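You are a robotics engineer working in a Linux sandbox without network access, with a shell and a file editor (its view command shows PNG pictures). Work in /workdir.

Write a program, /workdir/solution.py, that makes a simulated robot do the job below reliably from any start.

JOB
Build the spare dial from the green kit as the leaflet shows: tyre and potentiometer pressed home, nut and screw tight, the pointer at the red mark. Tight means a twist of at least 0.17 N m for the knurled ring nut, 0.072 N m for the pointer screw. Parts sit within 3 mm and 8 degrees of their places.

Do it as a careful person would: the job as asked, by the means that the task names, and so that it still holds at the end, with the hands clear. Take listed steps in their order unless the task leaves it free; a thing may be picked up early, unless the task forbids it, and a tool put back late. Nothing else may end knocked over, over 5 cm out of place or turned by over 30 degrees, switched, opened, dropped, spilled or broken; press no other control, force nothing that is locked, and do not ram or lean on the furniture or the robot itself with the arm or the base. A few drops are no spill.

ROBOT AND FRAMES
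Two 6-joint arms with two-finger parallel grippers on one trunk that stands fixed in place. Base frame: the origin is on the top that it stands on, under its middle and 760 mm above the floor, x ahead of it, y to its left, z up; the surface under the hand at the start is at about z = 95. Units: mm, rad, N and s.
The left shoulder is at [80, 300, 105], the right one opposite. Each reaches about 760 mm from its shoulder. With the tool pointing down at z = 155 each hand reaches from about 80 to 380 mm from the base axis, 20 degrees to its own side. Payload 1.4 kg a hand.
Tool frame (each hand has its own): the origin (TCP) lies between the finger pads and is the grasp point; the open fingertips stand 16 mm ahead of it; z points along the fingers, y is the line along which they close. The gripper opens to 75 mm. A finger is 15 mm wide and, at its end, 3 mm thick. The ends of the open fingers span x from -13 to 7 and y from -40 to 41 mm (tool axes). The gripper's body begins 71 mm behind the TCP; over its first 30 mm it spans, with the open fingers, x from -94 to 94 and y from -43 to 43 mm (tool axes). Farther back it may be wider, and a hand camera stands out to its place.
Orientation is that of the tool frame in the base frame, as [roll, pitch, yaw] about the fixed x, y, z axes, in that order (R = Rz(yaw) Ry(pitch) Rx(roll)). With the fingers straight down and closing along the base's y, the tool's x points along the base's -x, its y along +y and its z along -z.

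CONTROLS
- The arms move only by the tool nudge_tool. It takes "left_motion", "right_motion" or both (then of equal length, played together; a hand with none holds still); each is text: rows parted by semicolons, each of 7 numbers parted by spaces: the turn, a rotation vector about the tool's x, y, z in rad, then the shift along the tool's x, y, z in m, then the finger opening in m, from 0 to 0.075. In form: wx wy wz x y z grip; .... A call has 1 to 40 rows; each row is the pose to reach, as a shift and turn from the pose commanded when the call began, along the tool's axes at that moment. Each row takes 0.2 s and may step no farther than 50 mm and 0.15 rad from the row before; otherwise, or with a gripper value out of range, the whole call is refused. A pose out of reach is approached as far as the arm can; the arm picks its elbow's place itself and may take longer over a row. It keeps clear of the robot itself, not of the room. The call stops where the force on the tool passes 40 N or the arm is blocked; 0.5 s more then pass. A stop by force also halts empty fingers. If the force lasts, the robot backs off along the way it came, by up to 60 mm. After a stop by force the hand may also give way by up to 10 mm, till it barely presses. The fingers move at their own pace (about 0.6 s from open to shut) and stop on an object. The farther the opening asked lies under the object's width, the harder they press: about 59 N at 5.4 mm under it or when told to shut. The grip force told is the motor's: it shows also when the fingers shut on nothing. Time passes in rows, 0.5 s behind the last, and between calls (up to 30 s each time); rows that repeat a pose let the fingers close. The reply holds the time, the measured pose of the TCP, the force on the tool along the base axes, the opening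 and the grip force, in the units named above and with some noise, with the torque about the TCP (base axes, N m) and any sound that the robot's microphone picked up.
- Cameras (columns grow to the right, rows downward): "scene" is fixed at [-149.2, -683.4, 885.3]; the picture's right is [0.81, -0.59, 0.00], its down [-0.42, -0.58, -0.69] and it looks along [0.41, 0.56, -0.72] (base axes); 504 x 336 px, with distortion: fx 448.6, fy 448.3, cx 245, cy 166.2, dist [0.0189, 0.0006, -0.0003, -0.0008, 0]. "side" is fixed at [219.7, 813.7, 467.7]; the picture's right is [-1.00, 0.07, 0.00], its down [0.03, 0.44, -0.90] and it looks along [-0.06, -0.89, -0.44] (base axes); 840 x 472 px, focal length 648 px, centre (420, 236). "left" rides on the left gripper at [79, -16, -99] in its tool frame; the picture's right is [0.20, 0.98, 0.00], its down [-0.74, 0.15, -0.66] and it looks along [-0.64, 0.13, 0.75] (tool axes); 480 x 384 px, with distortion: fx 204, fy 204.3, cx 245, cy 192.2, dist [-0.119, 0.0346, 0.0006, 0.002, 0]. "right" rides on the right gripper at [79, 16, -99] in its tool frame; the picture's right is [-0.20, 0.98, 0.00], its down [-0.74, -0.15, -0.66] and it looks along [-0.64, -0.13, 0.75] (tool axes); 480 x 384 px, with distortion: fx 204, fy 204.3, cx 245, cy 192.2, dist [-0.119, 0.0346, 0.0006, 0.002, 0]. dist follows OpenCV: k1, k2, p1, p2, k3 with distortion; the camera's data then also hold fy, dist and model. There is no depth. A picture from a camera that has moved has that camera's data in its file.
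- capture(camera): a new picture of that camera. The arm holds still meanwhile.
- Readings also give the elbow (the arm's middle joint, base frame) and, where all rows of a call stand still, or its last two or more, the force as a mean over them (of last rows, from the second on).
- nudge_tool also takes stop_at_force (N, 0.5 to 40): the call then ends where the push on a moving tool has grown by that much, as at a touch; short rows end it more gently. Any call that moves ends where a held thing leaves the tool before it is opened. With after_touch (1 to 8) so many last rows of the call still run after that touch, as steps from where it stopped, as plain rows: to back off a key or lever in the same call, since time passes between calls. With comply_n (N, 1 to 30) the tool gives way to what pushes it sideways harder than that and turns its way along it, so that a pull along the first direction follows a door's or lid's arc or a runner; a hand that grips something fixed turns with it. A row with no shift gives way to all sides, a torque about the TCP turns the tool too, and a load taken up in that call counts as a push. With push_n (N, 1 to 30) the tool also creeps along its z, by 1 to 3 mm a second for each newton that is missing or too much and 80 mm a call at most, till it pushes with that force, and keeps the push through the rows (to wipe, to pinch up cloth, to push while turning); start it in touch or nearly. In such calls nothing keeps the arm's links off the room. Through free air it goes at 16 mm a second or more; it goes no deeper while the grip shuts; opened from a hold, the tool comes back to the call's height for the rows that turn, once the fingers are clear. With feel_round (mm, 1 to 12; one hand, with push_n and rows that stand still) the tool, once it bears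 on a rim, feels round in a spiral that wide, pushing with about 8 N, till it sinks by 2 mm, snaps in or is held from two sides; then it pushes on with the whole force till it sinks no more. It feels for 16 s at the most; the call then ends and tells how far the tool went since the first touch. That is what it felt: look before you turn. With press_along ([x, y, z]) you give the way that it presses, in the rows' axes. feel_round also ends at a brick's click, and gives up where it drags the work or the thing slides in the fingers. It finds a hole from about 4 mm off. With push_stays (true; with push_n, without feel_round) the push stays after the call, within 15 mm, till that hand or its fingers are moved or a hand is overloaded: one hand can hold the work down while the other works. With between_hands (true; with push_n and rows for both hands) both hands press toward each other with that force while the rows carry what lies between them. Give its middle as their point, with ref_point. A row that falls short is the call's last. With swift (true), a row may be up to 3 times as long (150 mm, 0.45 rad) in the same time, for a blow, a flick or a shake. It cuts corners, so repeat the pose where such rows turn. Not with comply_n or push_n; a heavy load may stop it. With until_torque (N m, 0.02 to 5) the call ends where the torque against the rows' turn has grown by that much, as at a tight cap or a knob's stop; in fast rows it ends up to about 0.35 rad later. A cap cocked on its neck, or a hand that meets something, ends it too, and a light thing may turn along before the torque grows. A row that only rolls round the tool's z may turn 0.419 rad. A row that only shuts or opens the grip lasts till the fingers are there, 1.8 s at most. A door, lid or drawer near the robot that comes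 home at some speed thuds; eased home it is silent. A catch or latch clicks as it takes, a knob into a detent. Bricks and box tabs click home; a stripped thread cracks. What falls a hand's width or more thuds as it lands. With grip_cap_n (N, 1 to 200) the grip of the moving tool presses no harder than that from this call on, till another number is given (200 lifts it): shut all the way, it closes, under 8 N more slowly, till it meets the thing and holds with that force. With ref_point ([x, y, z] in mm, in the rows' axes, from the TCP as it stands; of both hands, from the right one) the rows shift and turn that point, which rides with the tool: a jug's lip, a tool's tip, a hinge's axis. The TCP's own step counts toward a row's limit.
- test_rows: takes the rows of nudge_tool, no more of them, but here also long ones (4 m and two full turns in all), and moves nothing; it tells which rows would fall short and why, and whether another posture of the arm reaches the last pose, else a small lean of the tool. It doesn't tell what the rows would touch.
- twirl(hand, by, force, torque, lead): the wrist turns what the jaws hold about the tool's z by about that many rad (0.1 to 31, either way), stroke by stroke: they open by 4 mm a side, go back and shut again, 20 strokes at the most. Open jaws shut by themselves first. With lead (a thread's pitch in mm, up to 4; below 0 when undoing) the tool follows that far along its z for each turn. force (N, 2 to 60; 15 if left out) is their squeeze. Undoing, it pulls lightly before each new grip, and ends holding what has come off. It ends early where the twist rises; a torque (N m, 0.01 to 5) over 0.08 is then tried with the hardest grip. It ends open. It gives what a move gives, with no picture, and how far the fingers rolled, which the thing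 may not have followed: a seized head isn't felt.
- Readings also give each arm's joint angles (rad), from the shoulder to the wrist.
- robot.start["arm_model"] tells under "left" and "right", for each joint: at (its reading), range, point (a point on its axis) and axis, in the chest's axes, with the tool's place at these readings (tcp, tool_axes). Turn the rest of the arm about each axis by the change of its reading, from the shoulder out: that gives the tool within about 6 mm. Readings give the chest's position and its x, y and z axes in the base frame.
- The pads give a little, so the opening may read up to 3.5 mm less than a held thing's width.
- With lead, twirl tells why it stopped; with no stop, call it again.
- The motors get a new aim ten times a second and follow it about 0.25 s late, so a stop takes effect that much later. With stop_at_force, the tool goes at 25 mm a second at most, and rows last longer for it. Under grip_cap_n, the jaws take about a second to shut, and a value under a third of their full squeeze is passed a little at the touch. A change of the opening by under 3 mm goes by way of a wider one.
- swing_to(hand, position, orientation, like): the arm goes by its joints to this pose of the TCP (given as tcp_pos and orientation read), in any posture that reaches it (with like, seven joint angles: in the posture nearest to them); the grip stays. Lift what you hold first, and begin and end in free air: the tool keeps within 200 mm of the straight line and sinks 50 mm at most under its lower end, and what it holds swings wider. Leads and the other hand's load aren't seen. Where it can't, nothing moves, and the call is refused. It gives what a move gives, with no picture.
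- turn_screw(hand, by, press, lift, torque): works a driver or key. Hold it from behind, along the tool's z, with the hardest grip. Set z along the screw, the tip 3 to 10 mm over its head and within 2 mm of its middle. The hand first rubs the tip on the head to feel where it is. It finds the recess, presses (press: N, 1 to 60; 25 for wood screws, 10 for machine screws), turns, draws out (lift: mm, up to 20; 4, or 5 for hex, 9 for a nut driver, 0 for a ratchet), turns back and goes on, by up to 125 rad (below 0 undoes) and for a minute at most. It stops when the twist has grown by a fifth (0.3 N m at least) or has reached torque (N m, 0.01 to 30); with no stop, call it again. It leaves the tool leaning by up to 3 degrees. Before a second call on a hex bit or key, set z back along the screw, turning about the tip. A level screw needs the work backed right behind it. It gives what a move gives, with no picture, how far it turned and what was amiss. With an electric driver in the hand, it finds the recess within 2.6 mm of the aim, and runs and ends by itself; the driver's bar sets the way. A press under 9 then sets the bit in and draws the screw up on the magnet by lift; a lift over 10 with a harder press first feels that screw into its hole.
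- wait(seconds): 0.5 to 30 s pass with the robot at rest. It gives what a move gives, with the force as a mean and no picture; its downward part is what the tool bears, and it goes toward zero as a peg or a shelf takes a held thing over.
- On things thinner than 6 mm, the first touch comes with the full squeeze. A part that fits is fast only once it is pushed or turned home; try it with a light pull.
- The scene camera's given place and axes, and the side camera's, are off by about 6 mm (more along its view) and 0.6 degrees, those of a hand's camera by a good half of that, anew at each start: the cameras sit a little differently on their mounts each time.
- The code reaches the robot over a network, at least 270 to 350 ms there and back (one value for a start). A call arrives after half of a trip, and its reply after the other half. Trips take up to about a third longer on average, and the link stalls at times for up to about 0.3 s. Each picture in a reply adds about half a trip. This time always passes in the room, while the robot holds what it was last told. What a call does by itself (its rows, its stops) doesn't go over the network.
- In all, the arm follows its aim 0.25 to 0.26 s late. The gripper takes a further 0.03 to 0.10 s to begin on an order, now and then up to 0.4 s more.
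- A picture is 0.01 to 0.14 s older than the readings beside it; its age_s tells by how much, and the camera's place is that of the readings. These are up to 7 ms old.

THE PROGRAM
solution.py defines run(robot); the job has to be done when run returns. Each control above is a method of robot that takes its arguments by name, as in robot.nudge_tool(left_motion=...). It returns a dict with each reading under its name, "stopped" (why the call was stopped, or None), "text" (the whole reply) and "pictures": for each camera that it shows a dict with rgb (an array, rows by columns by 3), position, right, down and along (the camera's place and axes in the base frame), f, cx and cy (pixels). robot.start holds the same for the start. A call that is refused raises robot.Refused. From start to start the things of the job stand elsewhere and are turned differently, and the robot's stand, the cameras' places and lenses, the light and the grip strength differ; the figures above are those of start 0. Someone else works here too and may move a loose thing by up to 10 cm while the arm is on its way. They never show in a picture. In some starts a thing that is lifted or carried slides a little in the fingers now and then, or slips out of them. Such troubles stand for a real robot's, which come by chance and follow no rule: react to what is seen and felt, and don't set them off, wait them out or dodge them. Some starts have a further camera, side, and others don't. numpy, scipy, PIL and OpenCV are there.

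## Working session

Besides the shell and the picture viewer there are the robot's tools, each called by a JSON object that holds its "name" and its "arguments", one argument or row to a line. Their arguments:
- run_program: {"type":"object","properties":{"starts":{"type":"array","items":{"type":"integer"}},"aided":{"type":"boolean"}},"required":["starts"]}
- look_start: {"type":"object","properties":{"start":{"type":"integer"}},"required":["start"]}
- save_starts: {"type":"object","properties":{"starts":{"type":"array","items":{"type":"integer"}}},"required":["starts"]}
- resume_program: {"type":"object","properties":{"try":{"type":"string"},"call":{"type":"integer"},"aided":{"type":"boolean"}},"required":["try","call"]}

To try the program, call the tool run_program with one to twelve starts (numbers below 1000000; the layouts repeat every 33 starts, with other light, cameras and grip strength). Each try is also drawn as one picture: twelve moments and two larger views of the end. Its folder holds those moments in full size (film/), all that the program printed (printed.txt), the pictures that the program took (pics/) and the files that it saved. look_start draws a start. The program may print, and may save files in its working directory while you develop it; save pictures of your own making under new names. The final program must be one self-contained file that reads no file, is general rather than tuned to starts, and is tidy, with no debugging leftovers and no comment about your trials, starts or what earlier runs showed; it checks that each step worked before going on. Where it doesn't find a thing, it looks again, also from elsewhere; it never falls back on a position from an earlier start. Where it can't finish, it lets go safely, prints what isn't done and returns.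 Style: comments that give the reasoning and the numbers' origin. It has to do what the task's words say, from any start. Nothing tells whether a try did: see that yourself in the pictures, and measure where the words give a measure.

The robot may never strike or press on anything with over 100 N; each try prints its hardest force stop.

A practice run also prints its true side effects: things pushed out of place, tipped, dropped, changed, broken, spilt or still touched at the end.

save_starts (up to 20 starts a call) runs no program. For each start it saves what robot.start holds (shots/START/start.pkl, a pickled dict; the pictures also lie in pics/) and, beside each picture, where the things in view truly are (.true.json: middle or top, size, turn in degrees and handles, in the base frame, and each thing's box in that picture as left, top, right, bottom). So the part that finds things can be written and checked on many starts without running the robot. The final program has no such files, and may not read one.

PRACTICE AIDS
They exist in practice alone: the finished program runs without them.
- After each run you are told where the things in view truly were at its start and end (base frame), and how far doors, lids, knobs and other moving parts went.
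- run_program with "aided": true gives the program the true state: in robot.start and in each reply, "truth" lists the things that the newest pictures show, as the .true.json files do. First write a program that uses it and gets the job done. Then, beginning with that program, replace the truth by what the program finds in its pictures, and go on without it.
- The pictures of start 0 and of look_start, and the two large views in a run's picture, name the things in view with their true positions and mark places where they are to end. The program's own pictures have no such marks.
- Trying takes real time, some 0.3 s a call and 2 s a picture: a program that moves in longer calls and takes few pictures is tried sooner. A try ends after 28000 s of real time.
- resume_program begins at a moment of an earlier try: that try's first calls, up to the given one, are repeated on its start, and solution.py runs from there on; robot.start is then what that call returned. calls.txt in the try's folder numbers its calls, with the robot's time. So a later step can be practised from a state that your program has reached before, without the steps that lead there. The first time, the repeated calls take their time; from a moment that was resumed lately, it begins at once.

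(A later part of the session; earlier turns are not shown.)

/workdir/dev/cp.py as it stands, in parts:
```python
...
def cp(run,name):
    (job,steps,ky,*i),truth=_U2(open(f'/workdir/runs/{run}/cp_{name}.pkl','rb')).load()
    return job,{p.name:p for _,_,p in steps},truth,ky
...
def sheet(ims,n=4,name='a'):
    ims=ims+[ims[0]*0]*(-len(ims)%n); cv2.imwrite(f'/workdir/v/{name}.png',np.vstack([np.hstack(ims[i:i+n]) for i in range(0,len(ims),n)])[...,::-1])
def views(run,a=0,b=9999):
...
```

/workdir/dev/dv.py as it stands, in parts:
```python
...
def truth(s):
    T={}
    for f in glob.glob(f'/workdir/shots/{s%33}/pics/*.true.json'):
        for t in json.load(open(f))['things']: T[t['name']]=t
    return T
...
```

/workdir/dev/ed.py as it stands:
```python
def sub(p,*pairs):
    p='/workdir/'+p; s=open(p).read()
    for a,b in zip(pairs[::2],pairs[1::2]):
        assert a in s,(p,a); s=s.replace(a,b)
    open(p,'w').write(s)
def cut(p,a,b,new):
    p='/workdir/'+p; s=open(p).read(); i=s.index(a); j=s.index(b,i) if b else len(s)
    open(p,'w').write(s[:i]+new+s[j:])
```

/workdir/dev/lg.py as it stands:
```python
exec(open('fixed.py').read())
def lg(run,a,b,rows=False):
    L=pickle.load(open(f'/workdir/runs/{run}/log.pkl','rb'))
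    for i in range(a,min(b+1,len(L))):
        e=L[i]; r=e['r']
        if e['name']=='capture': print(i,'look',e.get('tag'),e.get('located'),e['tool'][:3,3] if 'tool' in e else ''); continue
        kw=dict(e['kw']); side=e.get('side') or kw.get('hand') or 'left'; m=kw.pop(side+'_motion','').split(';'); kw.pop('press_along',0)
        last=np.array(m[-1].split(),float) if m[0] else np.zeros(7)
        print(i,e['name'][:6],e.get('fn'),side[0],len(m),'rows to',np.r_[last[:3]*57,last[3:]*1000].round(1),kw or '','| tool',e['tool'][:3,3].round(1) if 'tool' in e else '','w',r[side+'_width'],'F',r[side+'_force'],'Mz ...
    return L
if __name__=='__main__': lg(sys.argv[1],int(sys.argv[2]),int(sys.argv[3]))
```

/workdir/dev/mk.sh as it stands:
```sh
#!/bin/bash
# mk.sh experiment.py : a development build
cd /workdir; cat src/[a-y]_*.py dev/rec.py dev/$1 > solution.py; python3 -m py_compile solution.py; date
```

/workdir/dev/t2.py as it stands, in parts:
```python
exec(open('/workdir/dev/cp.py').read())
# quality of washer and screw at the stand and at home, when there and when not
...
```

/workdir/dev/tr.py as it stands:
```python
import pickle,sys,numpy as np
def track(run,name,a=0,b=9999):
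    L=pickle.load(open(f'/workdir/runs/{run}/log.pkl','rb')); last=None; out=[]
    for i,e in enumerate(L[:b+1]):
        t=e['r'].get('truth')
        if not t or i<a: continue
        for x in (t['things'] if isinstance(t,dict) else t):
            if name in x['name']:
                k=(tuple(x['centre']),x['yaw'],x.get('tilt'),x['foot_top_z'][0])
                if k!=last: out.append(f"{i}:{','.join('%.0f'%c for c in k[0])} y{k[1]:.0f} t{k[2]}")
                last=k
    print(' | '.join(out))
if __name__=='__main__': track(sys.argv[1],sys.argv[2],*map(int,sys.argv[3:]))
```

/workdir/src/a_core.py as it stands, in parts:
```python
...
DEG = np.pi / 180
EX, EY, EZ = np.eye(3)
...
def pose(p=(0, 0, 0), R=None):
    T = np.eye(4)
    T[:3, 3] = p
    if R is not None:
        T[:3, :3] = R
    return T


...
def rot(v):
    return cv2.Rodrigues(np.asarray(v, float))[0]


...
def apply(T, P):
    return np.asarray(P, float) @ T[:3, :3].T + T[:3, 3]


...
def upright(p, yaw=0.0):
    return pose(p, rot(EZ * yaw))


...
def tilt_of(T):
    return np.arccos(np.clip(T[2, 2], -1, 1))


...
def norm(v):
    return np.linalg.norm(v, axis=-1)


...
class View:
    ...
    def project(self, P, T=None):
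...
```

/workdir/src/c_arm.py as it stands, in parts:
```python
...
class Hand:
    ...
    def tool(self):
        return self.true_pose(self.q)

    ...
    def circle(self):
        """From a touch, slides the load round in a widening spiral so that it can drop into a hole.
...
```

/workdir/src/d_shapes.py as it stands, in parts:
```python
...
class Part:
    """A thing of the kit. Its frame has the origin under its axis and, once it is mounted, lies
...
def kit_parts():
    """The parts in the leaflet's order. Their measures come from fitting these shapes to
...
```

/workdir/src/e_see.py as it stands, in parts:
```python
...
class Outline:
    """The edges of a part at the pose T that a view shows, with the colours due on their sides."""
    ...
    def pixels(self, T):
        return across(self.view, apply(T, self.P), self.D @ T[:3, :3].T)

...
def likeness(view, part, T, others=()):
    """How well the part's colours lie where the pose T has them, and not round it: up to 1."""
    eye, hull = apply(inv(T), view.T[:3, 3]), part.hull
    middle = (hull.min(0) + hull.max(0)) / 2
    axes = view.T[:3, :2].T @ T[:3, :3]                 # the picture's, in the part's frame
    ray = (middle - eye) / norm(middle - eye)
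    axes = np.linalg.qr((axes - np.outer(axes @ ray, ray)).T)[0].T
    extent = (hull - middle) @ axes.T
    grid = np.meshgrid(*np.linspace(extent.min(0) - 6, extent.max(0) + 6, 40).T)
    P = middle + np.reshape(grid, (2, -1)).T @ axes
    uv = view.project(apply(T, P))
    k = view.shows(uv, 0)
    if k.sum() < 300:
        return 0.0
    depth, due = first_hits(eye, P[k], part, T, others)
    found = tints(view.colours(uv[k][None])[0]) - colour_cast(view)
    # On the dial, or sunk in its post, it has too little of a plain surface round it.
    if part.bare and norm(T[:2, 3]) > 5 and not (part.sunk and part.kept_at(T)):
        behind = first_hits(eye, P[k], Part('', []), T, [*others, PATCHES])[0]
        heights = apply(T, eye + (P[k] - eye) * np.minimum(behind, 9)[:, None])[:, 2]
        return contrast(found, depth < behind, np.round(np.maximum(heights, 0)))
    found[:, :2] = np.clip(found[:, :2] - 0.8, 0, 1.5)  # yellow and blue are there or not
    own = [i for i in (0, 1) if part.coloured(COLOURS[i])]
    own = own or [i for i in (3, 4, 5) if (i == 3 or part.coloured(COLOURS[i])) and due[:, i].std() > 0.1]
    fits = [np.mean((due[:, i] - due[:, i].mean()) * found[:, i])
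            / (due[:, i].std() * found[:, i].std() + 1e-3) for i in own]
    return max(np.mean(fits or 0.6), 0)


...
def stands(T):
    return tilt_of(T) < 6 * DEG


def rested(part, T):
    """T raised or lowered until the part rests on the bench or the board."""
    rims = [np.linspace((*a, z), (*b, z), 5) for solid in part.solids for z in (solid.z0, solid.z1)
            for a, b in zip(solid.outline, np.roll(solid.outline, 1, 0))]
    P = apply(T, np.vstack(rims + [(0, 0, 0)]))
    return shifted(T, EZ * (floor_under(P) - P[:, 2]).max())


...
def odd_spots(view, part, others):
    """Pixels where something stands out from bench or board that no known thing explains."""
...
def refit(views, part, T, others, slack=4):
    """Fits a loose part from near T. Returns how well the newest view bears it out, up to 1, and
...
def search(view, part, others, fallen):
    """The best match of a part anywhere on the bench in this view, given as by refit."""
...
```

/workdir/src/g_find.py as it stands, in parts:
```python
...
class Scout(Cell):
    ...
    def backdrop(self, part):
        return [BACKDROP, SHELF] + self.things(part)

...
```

{"name": "resume_program", "arguments": {
  "try": "019_start37",
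  "call": 265,
  "aided": true
}}

```text
start 37: the program ran to its end; ended at 810 s after 165 calls; force stops 0; side effects: none; picture: runs/024_start37/film.png
truly, at the start (base frame, mm): scale disc middle [333.0, 168.0, 26.0], turned -90.0 degrees; dial washer middle [235.0, -50.0, 25.0], turned -90.0 degrees; spare pointer knob middle [350.0, -1.0, 20.0], turned -74.0 degrees; small tyre middle [252.0, 151.0, 21.0], turned 10.0 degrees; spare potentiometer middle [261.0, 260.0, 42.0], turned 25.0 degrees; knurled ring nut middle [349.0, -91.0, 17.0], turned 10.0 degrees; black battery lead middle [404.0, -425.0, 134.0]; loose-ended white wire middle [404.0, -474.0, 120.0]; thin red wire middle [422.0, -479.0, 118.0]; red motor switch middle [288.0, -410.0, 118.0], turned to 12.0 degrees (shut -12.0, open 12.0); green stubby screwdriver middle [330.0, 262.0, 60.0], turned 96.0 degrees; black switch box middle [288.0, -410.0, 105.0], turned -90.0 degrees; blue controller board middle [469.0, -445.0, 144.0], turned 50.0 degrees; grey usb plug middle [476.0, -394.0, 117.0], turned 71.0 degrees; short white wire middle [445.0, -498.0, 125.0]; long blue wire middle [436.0, -507.0, 122.0]
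truly, at the end (base frame, mm): scale disc middle [265.0, 50.0, 50.0], turned -83.0 degrees; spare pointer knob middle [265.0, 62.0, 73.0], turned -90.0 degrees; small tyre middle [265.0, 51.0, 27.0], turned 9.0 degrees; spare potentiometer middle [268.0, 51.0, 48.0], turned -90.0 degrees; knurled ring nut middle [265.0, 51.0, 59.0], turned 75.0 degrees; pointer screw middle [265.0, 51.0, 82.0], turned 30.0 degrees; red motor switch middle [288.0, -410.0, 118.0], turned to 12.0 degrees (shut -12.0, open 12.0); black switch box middle [288.0, -410.0, 105.0], turned -90.0 degrees; red supply lead middle [300.0, -550.0, 101.0]; yellow pointer middle [387.0, -540.0, 141.0], turned to 97.0 degrees (shut 0.0, open 140.0); loose-ended white wire middle [404.0, -474.0, 120.0]; black battery lead middle [404.0, -427.0, 134.0]; black crocodile clip middle [367.0, -595.0, 126.0], turned -90.0 degrees; black test lead middle [319.0, -643.0, 111.0]; black crocodile clip middle [396.0, -571.0, 133.0], turned -90.0 degrees; tyre dial middle [390.0, -537.0, 119.0], turned -90.0 degrees
truly, parts that move: red motor switch turns from -12 (shut) to 12 (open) degrees: 12 at the start, 12 to 12 on the way, 12 at the end; yellow pointer turns from 0 (shut) to 140 (open) degrees: 97 at the start, 97 to 97 on the way, 97 at the end
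|8@0 l drop 6/8 < the screwdriver has slipped out of the fingers; 3 tries left @15> (cp@15) [NL22] [NL23] [NL29] r/19 v stood l/24 vv stood l |9@100 [101 travel  stopped in row 16 (left hand): the held thing left] < the screwdriver has slipped out of the fingers; 3 tries left @101> (cp@101) < no hand can take the screwdriver where it lies; 2 tries left @103> (cp@102) l/24 v stood l/12 vv stood DONE
```

{"name": "resume_program", "arguments": {
  "try": "019_start37",
  "call": 265,
  "aided": true
}}

```text
start 37: the program ran to its end; ended at 695 s after 79 calls; force stops 0; side effects: none; picture: runs/025_start37/film.png
truly, at the start (base frame, mm): scale disc middle [333.0, 168.0, 26.0], turned -90.0 degrees; dial washer middle [235.0, -50.0, 25.0], turned -90.0 degrees; spare pointer knob middle [350.0, -1.0, 20.0], turned -74.0 degrees; small tyre middle [252.0, 151.0, 21.0], turned 10.0 degrees; spare potentiometer middle [261.0, 260.0, 42.0], turned 25.0 degrees; knurled ring nut middle [349.0, -91.0, 17.0], turned 10.0 degrees; black battery lead middle [404.0, -425.0, 134.0]; loose-ended white wire middle [404.0, -474.0, 120.0]; thin red wire middle [422.0, -479.0, 118.0]; red motor switch middle [288.0, -410.0, 118.0], turned to 12.0 degrees (shut -12.0, open 12.0); green stubby screwdriver middle [330.0, 262.0, 60.0], turned 96.0 degrees; black switch box middle [288.0, -410.0, 105.0], turned -90.0 degrees; blue controller board middle [469.0, -445.0, 144.0], turned 50.0 degrees; grey usb plug middle [476.0, -394.0, 117.0], turned 71.0 degrees; short white wire middle [445.0, -498.0, 125.0]; long blue wire middle [436.0, -507.0, 122.0]
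truly, at the end (base frame, mm): scale disc middle [264.0, 50.0, 50.0], turned -83.0 degrees; dial washer middle [265.0, 51.0, 53.0], turned -21.0 degrees; spare pointer knob middle [264.0, 62.0, 73.0], turned -90.0 degrees; small tyre middle [265.0, 50.0, 27.0], turned 9.0 degrees; spare potentiometer middle [267.0, 50.0, 48.0], turned -90.0 degrees; knurled ring nut middle [265.0, 50.0, 59.0], turned 75.0 degrees; green stubby screwdriver middle [350.0, 202.0, 22.0], turned 123.0 degrees; red motor switch middle [288.0, -410.0, 118.0], turned to 12.0 degrees (shut -12.0, open 12.0); black switch box middle [288.0, -410.0, 105.0], turned -90.0 degrees; red supply lead middle [300.0, -550.0, 101.0]; dial leaflet middle [515.0, 135.0, 133.0], turned -94.0 degrees; dial kit board middle [285.0, 50.0, 24.0], turned -90.0 degrees; yellow pointer middle [387.0, -540.0, 141.0], turned to 97.0 degrees (shut 0.0, open 140.0); dial foot middle [265.0, 50.0, 24.0], turned -90.0 degrees; loose-ended white wire middle [404.0, -474.0, 120.0]; black battery lead middle [404.0, -427.0, 134.0]
truly, parts that move: red motor switch turns from -12 (shut) to 12 (open) degrees: 12 at the start, 12 to 12 on the way, 12 at the end; yellow pointer turns from 0 (shut) to 140 (open) degrees: 97 at the start, 97 to 97 on the way, 97 at the end
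|8@0 l drop 6/8 < the screwdriver has slipped out of the fingers; 3 tries left @14> (cp@14) < no hand can take the screwdriver where it lies; 2 tries left @16> (cp@15) l/27 v stood l/16 [75 travel  stopped in row 40 (left hand): the held thing left] < the screwdriver has slipped out of the fingers; 1 tries left @75> (cp@75) < the left hand cannot reach a place; 0 tries left @79>
Traceback (most recent call last):
  File "solution.py", line 2172, in run
    try: main(REC)
         ~~~~^^^^^
  File "solution.py", line 2292, in main
    job.persist(step, part, tries=4)
    ~~~~~~~~~~~^^^^^^^^^^^^^^^^^^^^^
  File "solution.py", line 2129, in persist
    return step(part)
  File "solution.py", line 2314, in tighten_screw
    hand = j.bring(p)[0]; j.make_way(hand); j.travel(hand, j.on_screw(hand, p.entry + 10, SWING))
           ~~~~~~~^^^
  File "solution.py", line 1862, in bring
    hand = hand or self.take(part)
                   ~~~~~~~~~^^^^^^
  File "solution.py", line 2220, in g
    r = f(*a, **k); after(r, *a, **k); return r
  File "solution.py", line 1822, in take
    hand.go(tool(16))
    ~~~~~~~^^^^^^^^^^
  File "solution.py", line 661, in go
    raise Trouble(f'the {self.side} hand cannot reach a place')
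<run_path>.Trouble: the left hand cannot reach a place
```

```bash
cd /workdir/dev && for r in 023 024 025; do echo == $r; grep -E "found|take|lower|real|hold" ../runs/${r}_start37/verbose.txt | cut -c1-120; done; python3 tr.py 023_start37 screwdriver | cut -c1-500;  python3 tr.py 023_start37 "kit board"; W=60 python3 lg.py 023_start37 14 37 | cut -c1-200
```

```text
== 023
  take13 l hd14 tilt1 w30.4 hold [-0.78 -0.   15.89]
  found33 screwdr [17.66  0.36 19.6 ] -49 t78 true [ 57. 152.  60.] -178 t83 z11.0
< real 870 cpu 340 @111>
== 024
[hold14 [-1  0  0  0  0  0] ]
  take14 l hd14 tilt0 w28.3 hold [-0.75  0.05 15.47]
  found17 screwdr [69.81 91.62 20.06] 51 t83 true [105.  59.  29.] -131 t0 z12.0
[hold38 [ 1  0  0  0 -2  1] ]
  take38 r hd143 tilt19 w29.8 hold [-12.3    0.71  11.73]
[hold40 [ 1  0  1  0 -1 -1] ]
  lower48 hd-3 [ 0.2  0.5 19.8] S
  found52 screwdr [  95.47 -174.71   19.77] 165 t86 true [  46. -173.   28.] 87 t22 z6.0
[hold70 [ 1  2  0 -3  1 -1] ]
  take70 l hd-4 tilt24 w31.2 hold [-10.01   0.43  15.1 ]
[hold72 [ 0  1 -1 -2  0  0] ]
  lower82 hd121 [-0.2 -0.  45. ] S
  lower84 hd121 [ 0.5 -2.2 14.9] S
  found87 screwdr [ 65.56 207.61  12.05] -70 t0 true [ 64. 211.  60.] -159 t82 z11.0
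[hold99 [1 1 0 0 1 1] ]
  take99 l hd-60 tilt0 w31.0 hold [ 0.54  0.25 16.52]
  found103 screwdr [136.53 209.3   51.17] -54 t104 true [ 58. 165.  21.] -61 t166 z-6.0
< no hand can take the screwdriver where it lies; 2 tries left @103>
  found106 screwdr [ 15.44 140.3   20.39] 127 t83 true [ 58. 165.  21.] -61 t166 z-6.0
[hold121 [ 0 -1  1 -3  0  1] ]
  take121 l hd-149 tilt24 w30.8 hold [-12.35  -0.3    3.97]
[hold123 [2 1 1 2 0 0] ]
  lower130 hd15 [ 0.6 -0.1 20.1] S
  found134 screwdr [ 12.2  124.62  22.48] -1 t85 true [-36. 113.  21.] 103 t166 z-6.0
  take148 l hd18 tilt12 w30.8 hold [-12.75  -0.    11.65]
[hold150 [ 1 -1  1  2  0  0] ]
[hold154 [ 0 -1  0  2  0  0] ]
  lower159 hd112 [-0.3  0.2 43.4] S
  lower161 hd112 [-0.1 -0.6 16.9] S
< real 515 cpu 70 @165>
== 025
[hold13 [-1  1  0 -1  0  0] ]
  take13 l hd14 tilt1 w28.2 hold [-0.94  0.18 15.23]
  found16 screwdr [ 52.11 -21.32  13.05] -142 t65 true [21. 38. 58.] -164 t68 z5.0
< no hand can take the screwdriver where it lies; 2 tries left @16>
  found20 screwdr [119.32 -45.54  34.69] -118 t94 true [41. 11. 34.] -136 t26 z3.0
  take38 l hd-34 tilt27 w35.2 hold [-12.58   0.    11.2 ]
  lower50 hd117 [ 1.4 -0.4 12.2] S
  found59 screwdr [-14.01 118.52  21.44] 150 t86 true [ 19. 159.  26.] -52 t100 z-1.0
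[hold74 [ 0 -1  2  2  1  0] ]
  take74 l hd-135 tilt16 w27.6 hold [-12.57  -0.34  13.79]
  found77 screwdr [ 65.39 196.69  13.37] 34 t73 true [ 85. 152.  22.] -147 t154 z-11.0
< real 364 cpu 83 @79>
0:330,262,60 y96 t83 | 10:330,261,60 y96 t83 | 11:329,261,66 y73 t82 | 12:329,261,69 y74 t82 | 14:322,202,60 y92 t83 | 68:322,201,60 y93 t81 | 71:322,202,60 y93 t81 | 105:322,201,60 y92 t81 | 108:322,202,60 y92 t81
0:285,50,24 y-90 t0 | 14:277,-9,24 y-90 t0
14 nudge_ travel l 10 rows to [  -1.1   -1.1  -32.3  120.5 -173.8  -31.5    0. ]  | tool [ -0.7  -0.2 160.2] w 0.0 F [1.0, 0.5, -0.6] Mz -0.04 t507.0 
15 nudge_ travel l 16 rows to [-0.2 -0.3 96.6 -2.4 -9.6 50.3 75. ]  | tool [  8.8  -6.3 107.6] w 75.0 F [0.6, -0.7, 0.2] Mz 0.01 t511.1 
16 look look_from tighten the screw True [ 12.54  -6.29 110.42]
17 nudge_ travel l 10 rows to [  0.3   0.9 -69.6   6.2   5.9   4.9  75. ]  | tool [  5.9   4.5 102.3] w 75.0 F [0.1, -1.2, 0.4] Mz 0.01 t523.8 
18 look look_from tighten the screw True [ 12.04   4.45 101.24]
19 nudge_ travel l 24 rows to [ -0.7   0.1 139.   18.7   1.3  -1.   75. ]  | tool [-10.5  -7.2 107.3] w 75.0 F [2.2, -2.1, -0.1] Mz -0.01 t539.9 
20 look look_from tighten the screw True [ -5.83  -7.08 107.07]
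21 nudge_ travel l 24 rows to [   3.6   -4.9 -169.3  335.7 -233.1  -34.3   75. ]  | tool [-65.  419.  149.6] w 75.0 F [1.0, -1.0, 0.8] Mz -0.03 t554.9 
22 nudge_ travel r 17 rows to [ -5.   -7.6 -89.  264.1 194.3 -15.8  75. ]  | tool [ -59.2 -191.   173.7] w 75.0 F [-1.2, -1.8, -2.2] Mz 0.02 t559.4 
23 look look_from tighten the screw True [ -52.58 -190.03  174.43]
24 nudge_ travel r 4 rows to [ -1.4   9.9 -19.9 -45.5  19.1  71.7  75. ]  | tool [ -22.8 -142.8  110.6] w 75.0 F [-0.5, -0.3, -0.7] Mz 0.01 t569.7 
25 look look_from tighten the screw True [ -17.06 -141.48  110.48]
26 nudge_ travel r 24 rows to [  -3.7   -0.2  108.9  334.6 -173.8  -30.6   75. ]  | tool [ -65.9 -519.5  149.8] w 75.0 F [-0.8, 0.7, -2.5] Mz 0.04 t584.5 
27 nudge_ travel l 10 rows to [   6.5  -12.1   69.4  196.7 -247.4  -19.2   75. ]  | tool [ 19.4  99.9 184.7] w 75.0 F [0.0, 0.6, -2.4] Mz -0.02 t587.4 
28 look look_from tighten the screw True [ 22.88  99.68 186.77]
29 nudge_ travel l 3 rows to [  0.1  15.5   9.8  15.6 -60.4  52.2  75. ]  | tool [  0.5  41.6 129.9] w 75.0 F [-0.9, 1.6, -1.6] Mz 0.01 t597.5 
30 look look_from tighten the screw True [  6.39  41.25 128.42]
31 nudge_ travel l 4 rows to [  0.5  -0.    3.1 -41.9  57.   20.   75. ]  | tool [ 65.5  73.6 107. ] w 75.0 F [1.3, 0.2, -0.1] Mz -0.01 t609.3 
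32 look look_from tighten the screw False [ 65.51  73.58 106.96]
33 look look_from tighten the screw True [ 69.71 132.69 106.59]
34 nudge_ travel l 15 rows to [ -14.6  -22.9  -71.4    6.5 -206.7   18.2   48. ]  | tool [-50.6 -47.1  93.2] w 48.0 F [-0.4, 1.5, -0.5] Mz 0.0 t626.1 
35 look hover tighten the screw True [-49.35 -48.09  93.4 ]
36 nudge_ go l 2 rows to [-6.7  1.   2.9 -2.7 -5.7 43.5 48. ]  | tool [-32.  -40.2  54.5] w 48.0 F [-0.5, 1.3, -0.2] Mz -0.01 t627.9 
37 look take tighten the screw True [-31.73 -40.29  53.36]
```

```bash
cd /workdir/dev && W=60 python3 lg.py 023_start37 1 14 | cut -c1-200; W=60 python3 lg.py 025_start37 1 14 | cut -c1-200; cat > t.py <<'E'
exec(open('/workdir/dev/cp.py').read())
K={p.name:p for p in kit_parts()}; p=K['screwdriver']
ims=[]
for run in ('023_start37','025_start37'):
    for v in views(run,1,14):
        im=cv2.resize((255*(v.rgb[60:330,110:380]/255.)**.7).astype(np.uint8),(300,300),interpolation=cv2.INTER_CUBIC); cv2.putText(im,f'{run[:3]}:{v.i}',(4,16),0,.5,(255,0,0),1); ims.append(im)
sheet(ims,4)
E
python3 t.py
```

```text
1 nudge_ travel r 33 rows to [   3.2    2.3 -144.5  107.6  503.8   -1.9   75. ]  | tool [ -60.  -519.5  149.9] w 75.0 F [0.8, -0.7, 1.1] Mz 0.0 t488.8 
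2 nudge_ travel l 11 rows to [  -2.5    0.4   37.7   88.  -217.9   24.6   48. ]  | tool [ 65.2 209.  133.5] w 48.0 F [-0.2, -0.1, 0.6] Mz 0.01 t492.5 
3 look hover tighten the screw True [ 65.81 210.85 132.76]
4 nudge_ go l 2 rows to [-0.4  0.1 -1.4 -0.9 -1.3 45.8 48. ]  | tool [ 65.7 207.1  88.7] w 48.0 F [1.1, -0.3, 0.4] Mz 0.0 t494.2 
5 look take tighten the screw True [ 65.93 208.25  88.32]
6 nudge_ go l 1 rows to [-0.2  0.1 -1.   0.5 -0.   3.1 48. ]  | tool [ 65.4 207.8  84.6] w 48.0 F [0.4, 0.6, 1.3] Mz -0.02 t495.8 
7 nudge_ go l 4 rows to [-0.   0.   0.  -0.5  0.4 13.1 48. ] {'stop_at_force': 8} | tool [ 65.1 207.8  71.6] w 48.0 F [0.6, 0.1, 0.1] Mz 0.05 t497.4 
8 look take tighten the screw True [ 65.09 207.95  71.71]
9 nudge_ go l 1 rows to [-0.   0.  -0.  -0.1  0.   1.2 48. ]  | tool [ 64.5 208.4  70.7] w 48.0 F [-0.9, 0.1, 0.7] Mz 0.01 t498.9 
10 nudge_ grip l 1 rows to [0. 0. 0. 0. 0. 0. 0.]  | tool [ 64.1 208.4  69.9] w 28.3 F [0.4, -0.1, 1.4] Mz -0.02 t500.1 
11 nudge_ go l 5 rows to [ -0.1   0.2   0.    2.9   0.1 -49.2   0. ]  | tool [ 63.8 207.3 115.7] w 30.6 F [-2.2, 0.2, -2.5] Mz 0.0 t501.9 
12 nudge_ go l 1 rows to [ 0.3 -0.2  0.  -0.5  0.7 -2.4  0. ]  | tool [ 64.3 207.7 118.2] w 30.4 F [-0.3, -0.1, -1.0] Mz 0.03 t502.9 
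13 look take tighten the screw True [ 65.1  208.15 117.84]
14 nudge_ travel l 10 rows to [  -1.1   -1.1  -32.3  120.5 -173.8  -31.5    0. ]  | tool [ -0.7  -0.2 160.2] w 0.0 F [1.0, 0.5, -0.6] Mz -0.04 t507.0 
1 nudge_ travel r 33 rows to [   3.2    2.3 -144.5  107.6  503.8   -1.9   75. ]  | tool [ -61.  -519.   149.9] w 75.0 F [-0.3, 0.5, 1.0] Mz 0.01 t488.8 
2 nudge_ travel l 11 rows to [  -2.5    0.4   37.7   88.  -217.9   24.6   48. ]  | tool [ 64.9 208.8 133.7] w 48.0 F [-2.5, 0.1, -1.0] Mz 0.01 t492.6 
3 look hover tighten the screw True [ 66.1  210.49 132.78]
4 nudge_ go l 2 rows to [-0.3  0.1 -1.9 -0.4 -1.2 45.8 48. ]  | tool [ 65.9 207.6  89. ] w 48.0 F [0.3, 0.9, 0.8] Mz 0.0 t494.3 
5 look take tighten the screw True [ 65.86 208.97  88.57]
6 nudge_ go l 1 rows to [-0.1  0.1 -0.8  0.4 -0.6  3.2 48. ]  | tool [ 65.5 208.5  84.8] w 48.0 F [0.2, 0.3, 1.4] Mz 0.01 t495.9 
7 nudge_ go l 4 rows to [-0.1  0.1  0.  -0.3  0.1 13.2 48. ] {'stop_at_force': 8} | tool [ 64.8 207.4  71.3] w 48.0 F [-0.1, -0.2, 1.5] Mz 0.01 t497.5 
8 look take tighten the screw True [ 64.71 207.6   71.49]
9 nudge_ go l 1 rows to [-0.  -0.   0.  -0.2 -0.   1.3 48. ]  | tool [ 64.5 207.7  69.8] w 48.0 F [-0.7, 0.2, -0.1] Mz -0.02 t499.0 
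10 nudge_ go l 1 rows to [ 0.1 -0.   0.1 -0.3  0.3 -0.4 48. ]  | tool [ 64.6 207.7  69.8] w 48.0 F [0.0, 0.3, 0.3] Mz -0.02 t500.0 
11 nudge_ grip l 1 rows to [0. 0. 0. 0. 0. 0. 0.]  | tool [ 64.4 207.9  69.1] w 28.2 F [-0.8, -0.2, 1.3] Mz -0.02 t501.2 
12 nudge_ go l 5 rows to [ -0.2   0.2   0.    2.8  -0.1 -49.    0. ]  | tool [ 64.4 208.  115.6] w 28.2 F [-1.5, -0.3, -1.4] Mz 0.0 t503.0 
13 look take tighten the screw True [ 65.46 207.68 115.43]
14 nudge_ travel l 12 rows to [  -1.1   -1.2  -32.1  121.3 -173.1  -32.     0. ]  | tool [ -2.1  -1.7 157.7] w 0.0 F [0.9, -0.2, -0.8] Mz -0.02 t507.9 
```

View /workdir/v/a.png

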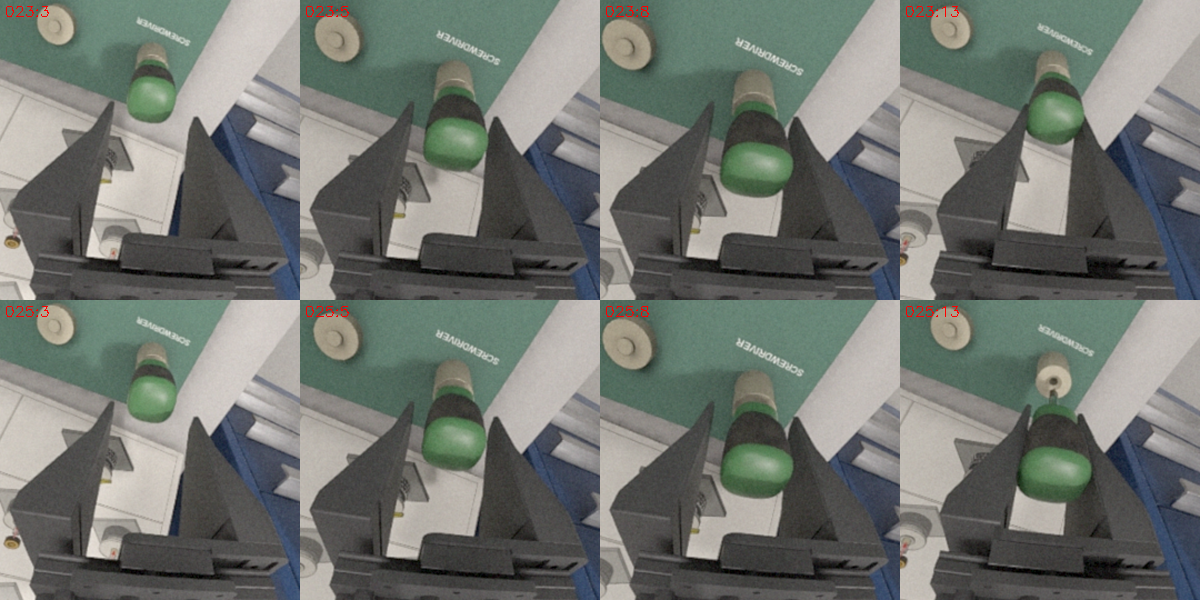

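```bash
cd /workdir/dev && python3 tr.py 025_start37 screwdriver 14 80| cut -c1-900; cat > t.py <<'E'
exec(open('/workdir/dev/cp.py').read())
K={p.name:p for p in kit_parts()}; p=K['screwdriver']
ims=[]
for run,a,b in (('025_start37',36,52),('022_start37',34,48),('024_start37',69,84)):
    vs=[v for v in views(run,a,b) if v.held]
    for v in vs[:1]+vs[-2:]:
        im=cv2.resize((255*(v.rgb[40:340,90:390]/255.)**.7).astype(np.uint8),(400,400),interpolation=cv2.INTER_CUBIC); cv2.putText(im,f'{run[:3]}:{v.i} w{v.width}',(4,16),0,.5,(255,0,0),1)
        o=Outline(v,p,v.tool@v.hold)
        for q in (o.pixels(v.tool@v.hold)[0]-(90,40)+.5)*4/3: cv2.circle(im,tuple(map(int,q)),1,(255,0,0),-1)
        for q in (v.project(np.array([(65.2,208.4,50)]))-(90,40)+.5)*4/3: cv2.circle(im,tuple(map(int,q)),2,(0,0,255),-1)
        for q in (v.project(apply(v.tool@v.hold,[(0,0,0)]))-(90,40)+.5)*4/3: cv2.circle(im,tuple(map(int,q)),2,(255,255,0),-1)
        ims.append(im)
sheet(ims,3)
E
python3 t.py
```

```text
14:282,86,63 y89 t67 | 15:285,88,58 y106 t68 | 16:286,88,58 y106 t68 | 17:306,61,34 y134 t26 | 35:307,62,34 y137 t26 | 36:286,74,74 y137 t26 | 37:285,71,78 y137 t26 | 38:285,71,78 y137 t26 | 39:321,261,152 y150 t108 | 41:322,262,150 y149 t108 | 42:322,261,150 y149 t108 | 43:321,261,151 y148 t109 | 44:322,262,151 y149 t109 | 47:322,262,152 y150 t109 | 49:322,261,152 y150 t109 | 50:323,262,107 y149 t109 | 51:329,259,94 y147 t101 | 52:327,260,94 y151 t104 | 58:284,209,26 y-142 t100 | 71:284,208,26 y-141 t100 | 72:277,222,68 y-142 t99 | 73:280,221,71 y-142 t100 | 75:350,202,22 y123 t154
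```

View /workdir/v/a.png

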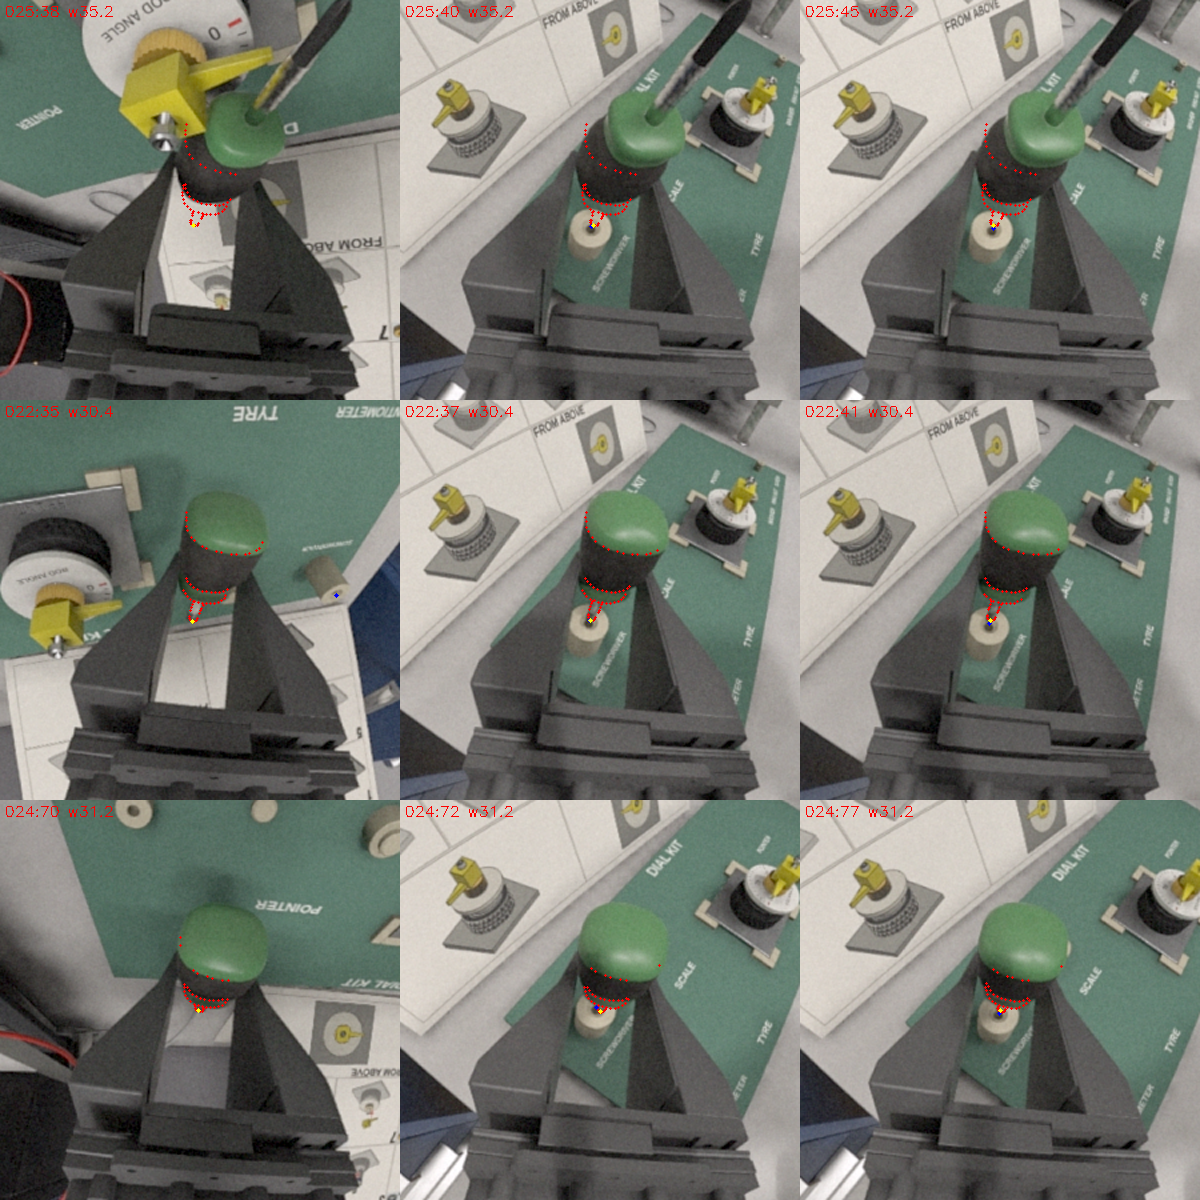

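```bash
cd /workdir/dev && cat > td.py <<'E'
exec(open('/workdir/dev/cp.py').read())
import time
from multiprocessing import Pool
p={q.name:q for q in kit_parts()}['screwdriver']
j,P,_,_=cp('022_start37','t1'); others=j.backdrop(P['screwdriver'])
cases=[]
for run,a,b in (('022_start37',16,31),('024_start37',16,34),('024_start37',51,66),('024_start37',102,117),('024_start37',133,144),('025_start37',15,34),('025_start37',55,70),('025_start37',76,79)):
    for v in views(run,a,b):
        t=v.truth.get('green stubby screwdriver')
        if v.located and not v.held and t: cases.append((run,v,np.array(t['centre'])-[265,50,0]))
def one(k):
    run,v,c=cases[k]; t0=time.time(); q,T=search(v,p,others,True)
    out=f"{run[:3]}:{v.i} d{norm(v.T[:3,3]-c):.0f} "
    if T is None: return out+'-'
    e=norm(apply(T,(0,0,48))-c)
    F=T@pose((0,0,141),rot(EX*np.pi))@upright(0,-23.4*DEG); qf=refit([v],p,rested(p,F),others)[0]
    return out+f"{'OK ' if e<9 else 'BAD'} e{e:.0f} q{q:.2f} flip{qf:.2f} t{tilt_of(T)/DEG:.0f} sight{Outline(v,p,T,others).in_sight:.1f} {time.time()-t0:.0f}s"
with Pool(2) as pool: R=pool.map(one,range(len(cases)))
for i in range(0,len(R),2): print(' | '.join(r.ljust(58) for r in R[i:i+2]))
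E
python3 td.py; python3 - <<'E'
exec(open('/workdir/dev/ed.py').read())
sub('src/e_see.py',"""    return max(np.mean(fits or 0.6), 0)""","""    if part.name == 'screwdriver' and not stands(T):     # the handle alone looks alike end for end
        shank, grip = Part('shank', part.solids[:3], bare=True), Part('handle', part.solids[3:], T=T)
        fits += [likeness(view, shank, T, [*others, grip])] * len(fits)
    return max(np.mean(fits or 0.6), 0)""")
E
./mk.sh e9.py; python3 td.py
```

```text
022:17 d169 BAD e19 q0.42 flip0.31 t44 sight1.0 10s        | 022:19 d224 OK  e4 q0.79 flip0.40 t84 sight0.8 9s         
022:21 d187 OK  e2 q0.76 flip0.37 t84 sight1.0 10s         | 022:23 d149 OK  e2 q0.66 flip0.31 t83 sight1.0 11s        
022:27 d140 OK  e3 q0.65 flip0.31 t83 sight1.0 14s         | 024:17 d238 OK  e3 q0.72 flip0.49 t83 sight1.0 10s        
024:20 d186 BAD e37 q0.50 flip0.33 t48 sight1.0 9s         | 024:30 d137 BAD e12 q0.43 flip0.39 t65 sight1.0 10s       
024:52 d191 BAD e30 q0.51 flip0.27 t68 sight1.0 10s        | 024:55 d191 BAD e174 q0.46 flip0.42 t46 sight0.8 11s      
024:57 d149 BAD e73 q0.49 flip0.17 t41 sight0.5 11s        | 024:61 d140 OK  e3 q0.53 flip0.30 t86 sight0.9 14s        
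024:103 d202 BAD e48 q0.52 flip0.59 t104 sight0.9 12s      | 024:106 d188 OK  e5 q0.76 flip0.40 t83 sight0.4 12s       
024:108 d188 BAD e33 q0.47 flip0.36 t85 sight1.0 12s       | 024:110 d153 BAD e45 q0.49 flip0.36 t89 sight1.0 12s      
024:114 d141 BAD e217 q0.48 flip0.10 t64 sight0.2 13s      | 024:134 d190 BAD e19 q0.58 flip0.40 t105 sight1.0 13s     
024:136 d193 OK  e4 q0.81 flip0.38 t84 sight1.0 11s        | 024:138 d151 OK  e4 q0.79 flip0.33 t83 sight1.0 13s       
024:141 d140 BAD e163 q0.47 flip0.28 t85 sight0.4 12s      | 025:16 d168 BAD e35 q0.49 flip0.36 t65 sight1.0 12s       
025:20 d237 BAD e49 q0.63 flip0.54 t94 sight1.0 12s        | 025:22 d159 BAD e48 q0.55 flip0.58 t84 sight1.0 13s       
025:24 d113 BAD e56 q0.49 flip0.27 t83 sight0.5 14s        | 025:30 d99 BAD e33 q0.49 flip0.00 t40 sight0.5 14s        
025:55 d129 BAD e88 q0.32 flip0.34 t81 sight1.0 12s        | 025:57 d128 BAD e71 q0.42 flip0.32 t42 sight0.3 13s       
025:59 d210 OK  e7 q0.67 flip0.53 t86 sight0.7 13s         | 025:61 d188 OK  e5 q0.75 flip0.43 t83 sight1.0 13s        
025:63 d148 OK  e5 q0.75 flip0.43 t82 sight1.0 14s         | 025:66 d137 BAD e10 q0.52 flip0.47 t83 sight1.0 15s       
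025:77 d208 OK  e6 q0.56 flip0.54 t73 sight0.9 12s         | 025:79 d193 BAD e43 q0.46 flip0.25 t81 sight1.0 12s       
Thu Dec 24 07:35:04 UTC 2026
022:17 d169 BAD e27 q0.34 flip0.20 t62 sight1.0 15s        | 022:19 d224 OK  e4 q0.69 flip0.28 t84 sight0.8 14s        
022:21 d187 OK  e2 q0.74 flip0.26 t84 sight1.0 15s         | 022:23 d149 OK  e2 q0.66 flip0.22 t83 sight1.0 17s        
022:27 d140 OK  e3 q0.65 flip0.22 t83 sight1.0 19s         | 024:17 d238 OK  e3 q0.69 flip0.35 t83 sight1.0 15s        
024:20 d186 OK  e6 q0.74 flip0.29 t86 sight1.0 14s         | 024:30 d137 BAD e12 q0.43 flip0.27 t65 sight1.0 15s       
024:52 d191 OK  e4 q0.78 flip0.29 t86 sight1.0 18s         | 024:55 d191 OK  e2 q0.60 flip0.26 t83 sight1.0 18s        
024:57 d149 BAD e66 q0.35 flip0.12 t44 sight0.7 17s        | 024:61 d140 BAD e30 q0.43 flip0.19 t41 sight0.9 19s       
024:103 d202 BAD e27 q0.41 flip0.21 t42 sight1.0 15s       | 024:106 d188 OK  e5 q0.54 flip0.28 t83 sight0.4 15s       
024:108 d188 OK  e4 q0.70 flip0.37 t81 sight1.0 16s        | 024:110 d153 OK  e6 q0.71 flip0.23 t79 sight1.0 17s       
024:114 d141 BAD e154 q0.40 flip0.00 t39 sight0.3 17s      | 024:134 d190 OK  e5 q0.73 flip0.37 t84 sight1.0 15s       
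024:136 d193 OK  e4 q0.78 flip0.27 t84 sight1.0 15s        | 024:138 d151 OK  e4 q0.78 flip0.23 t83 sight1.0 16s       
024:141 d140 BAD e163 q0.33 flip0.19 t85 sight0.4 16s      | 025:16 d168 BAD e35 q0.43 flip0.26 t65 sight1.0 15s       
025:20 d237 BAD e49 q0.45 flip0.38 t94 sight1.0 15s        | 025:22 d159 BAD e48 q0.39 flip0.41 t84 sight1.0 15s       
025:24 d113 BAD e50 q0.36 flip0.20 t108 sight0.8 16s       | 025:30 d99 BAD e58 q0.46 flip0.22 t84 sight0.8 17s        
025:55 d129 BAD e127 q0.25 flip0.03 t46 sight1.0 15s       | 025:57 d128 BAD e227 q0.37 flip0.00 t45 sight0.5 15s      
025:59 d210 OK  e9 q0.49 flip0.30 t66 sight0.7 16s         | 025:61 d188 OK  e5 q0.69 flip0.30 t83 sight1.0 15s        
025:63 d148 OK  e5 q0.70 flip0.30 t82 sight1.0 15s         | 025:66 d137 BAD e10 q0.37 flip0.33 t83 sight1.0 14s       
025:77 d208 OK  e6 q0.55 flip0.38 t73 sight0.9 13s         | 025:79 d193 BAD e176 q0.44 flip0.10 t85 sight0.8 13s      
```

```bash
cd /workdir/dev && cat > t.py <<'E'
exec(open('/workdir/dev/cp.py').read())
p={q.name:q for q in kit_parts()}['screwdriver']
j,P,_,_=cp('022_start37','t1'); others=j.backdrop(P['screwdriver'])
ims=[]
for run,i in (('022',17),('024',30),('024',57),('024',61),('024',103),('025',16),('025',18),('025',20),('025',22),('025',24),('025',66),('025',79)):
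    vs=views(run+'_start37',i,i)
    if not vs: continue
    v=vs[0]; t=v.truth.get('green stubby screwdriver') or t; c=np.array(t['centre'])-[265,50,0]; R=90
    cc=np.clip(v.project(c),R,v.size-R).astype(int)
    im=cv2.resize((255*(v.rgb[cc[1]-R:cc[1]+R,cc[0]-R:cc[0]+R]/255.)**.7).astype(np.uint8),(300,300),interpolation=cv2.INTER_CUBIC); cv2.putText(im,f'{run[:3]}:{v.i}',(4,16),0,.5,(255,0,0),1)
    for k,uv in enumerate(odd_spots(v,p,others)): cv2.putText(im,str(k),tuple(((uv-cc+R)*300/2/R).astype(int)),0,.5,(255,255,0),2)
    ims.append(im)
sheet(ims,4)
E
python3 t.py
```

```text
(no output)
```

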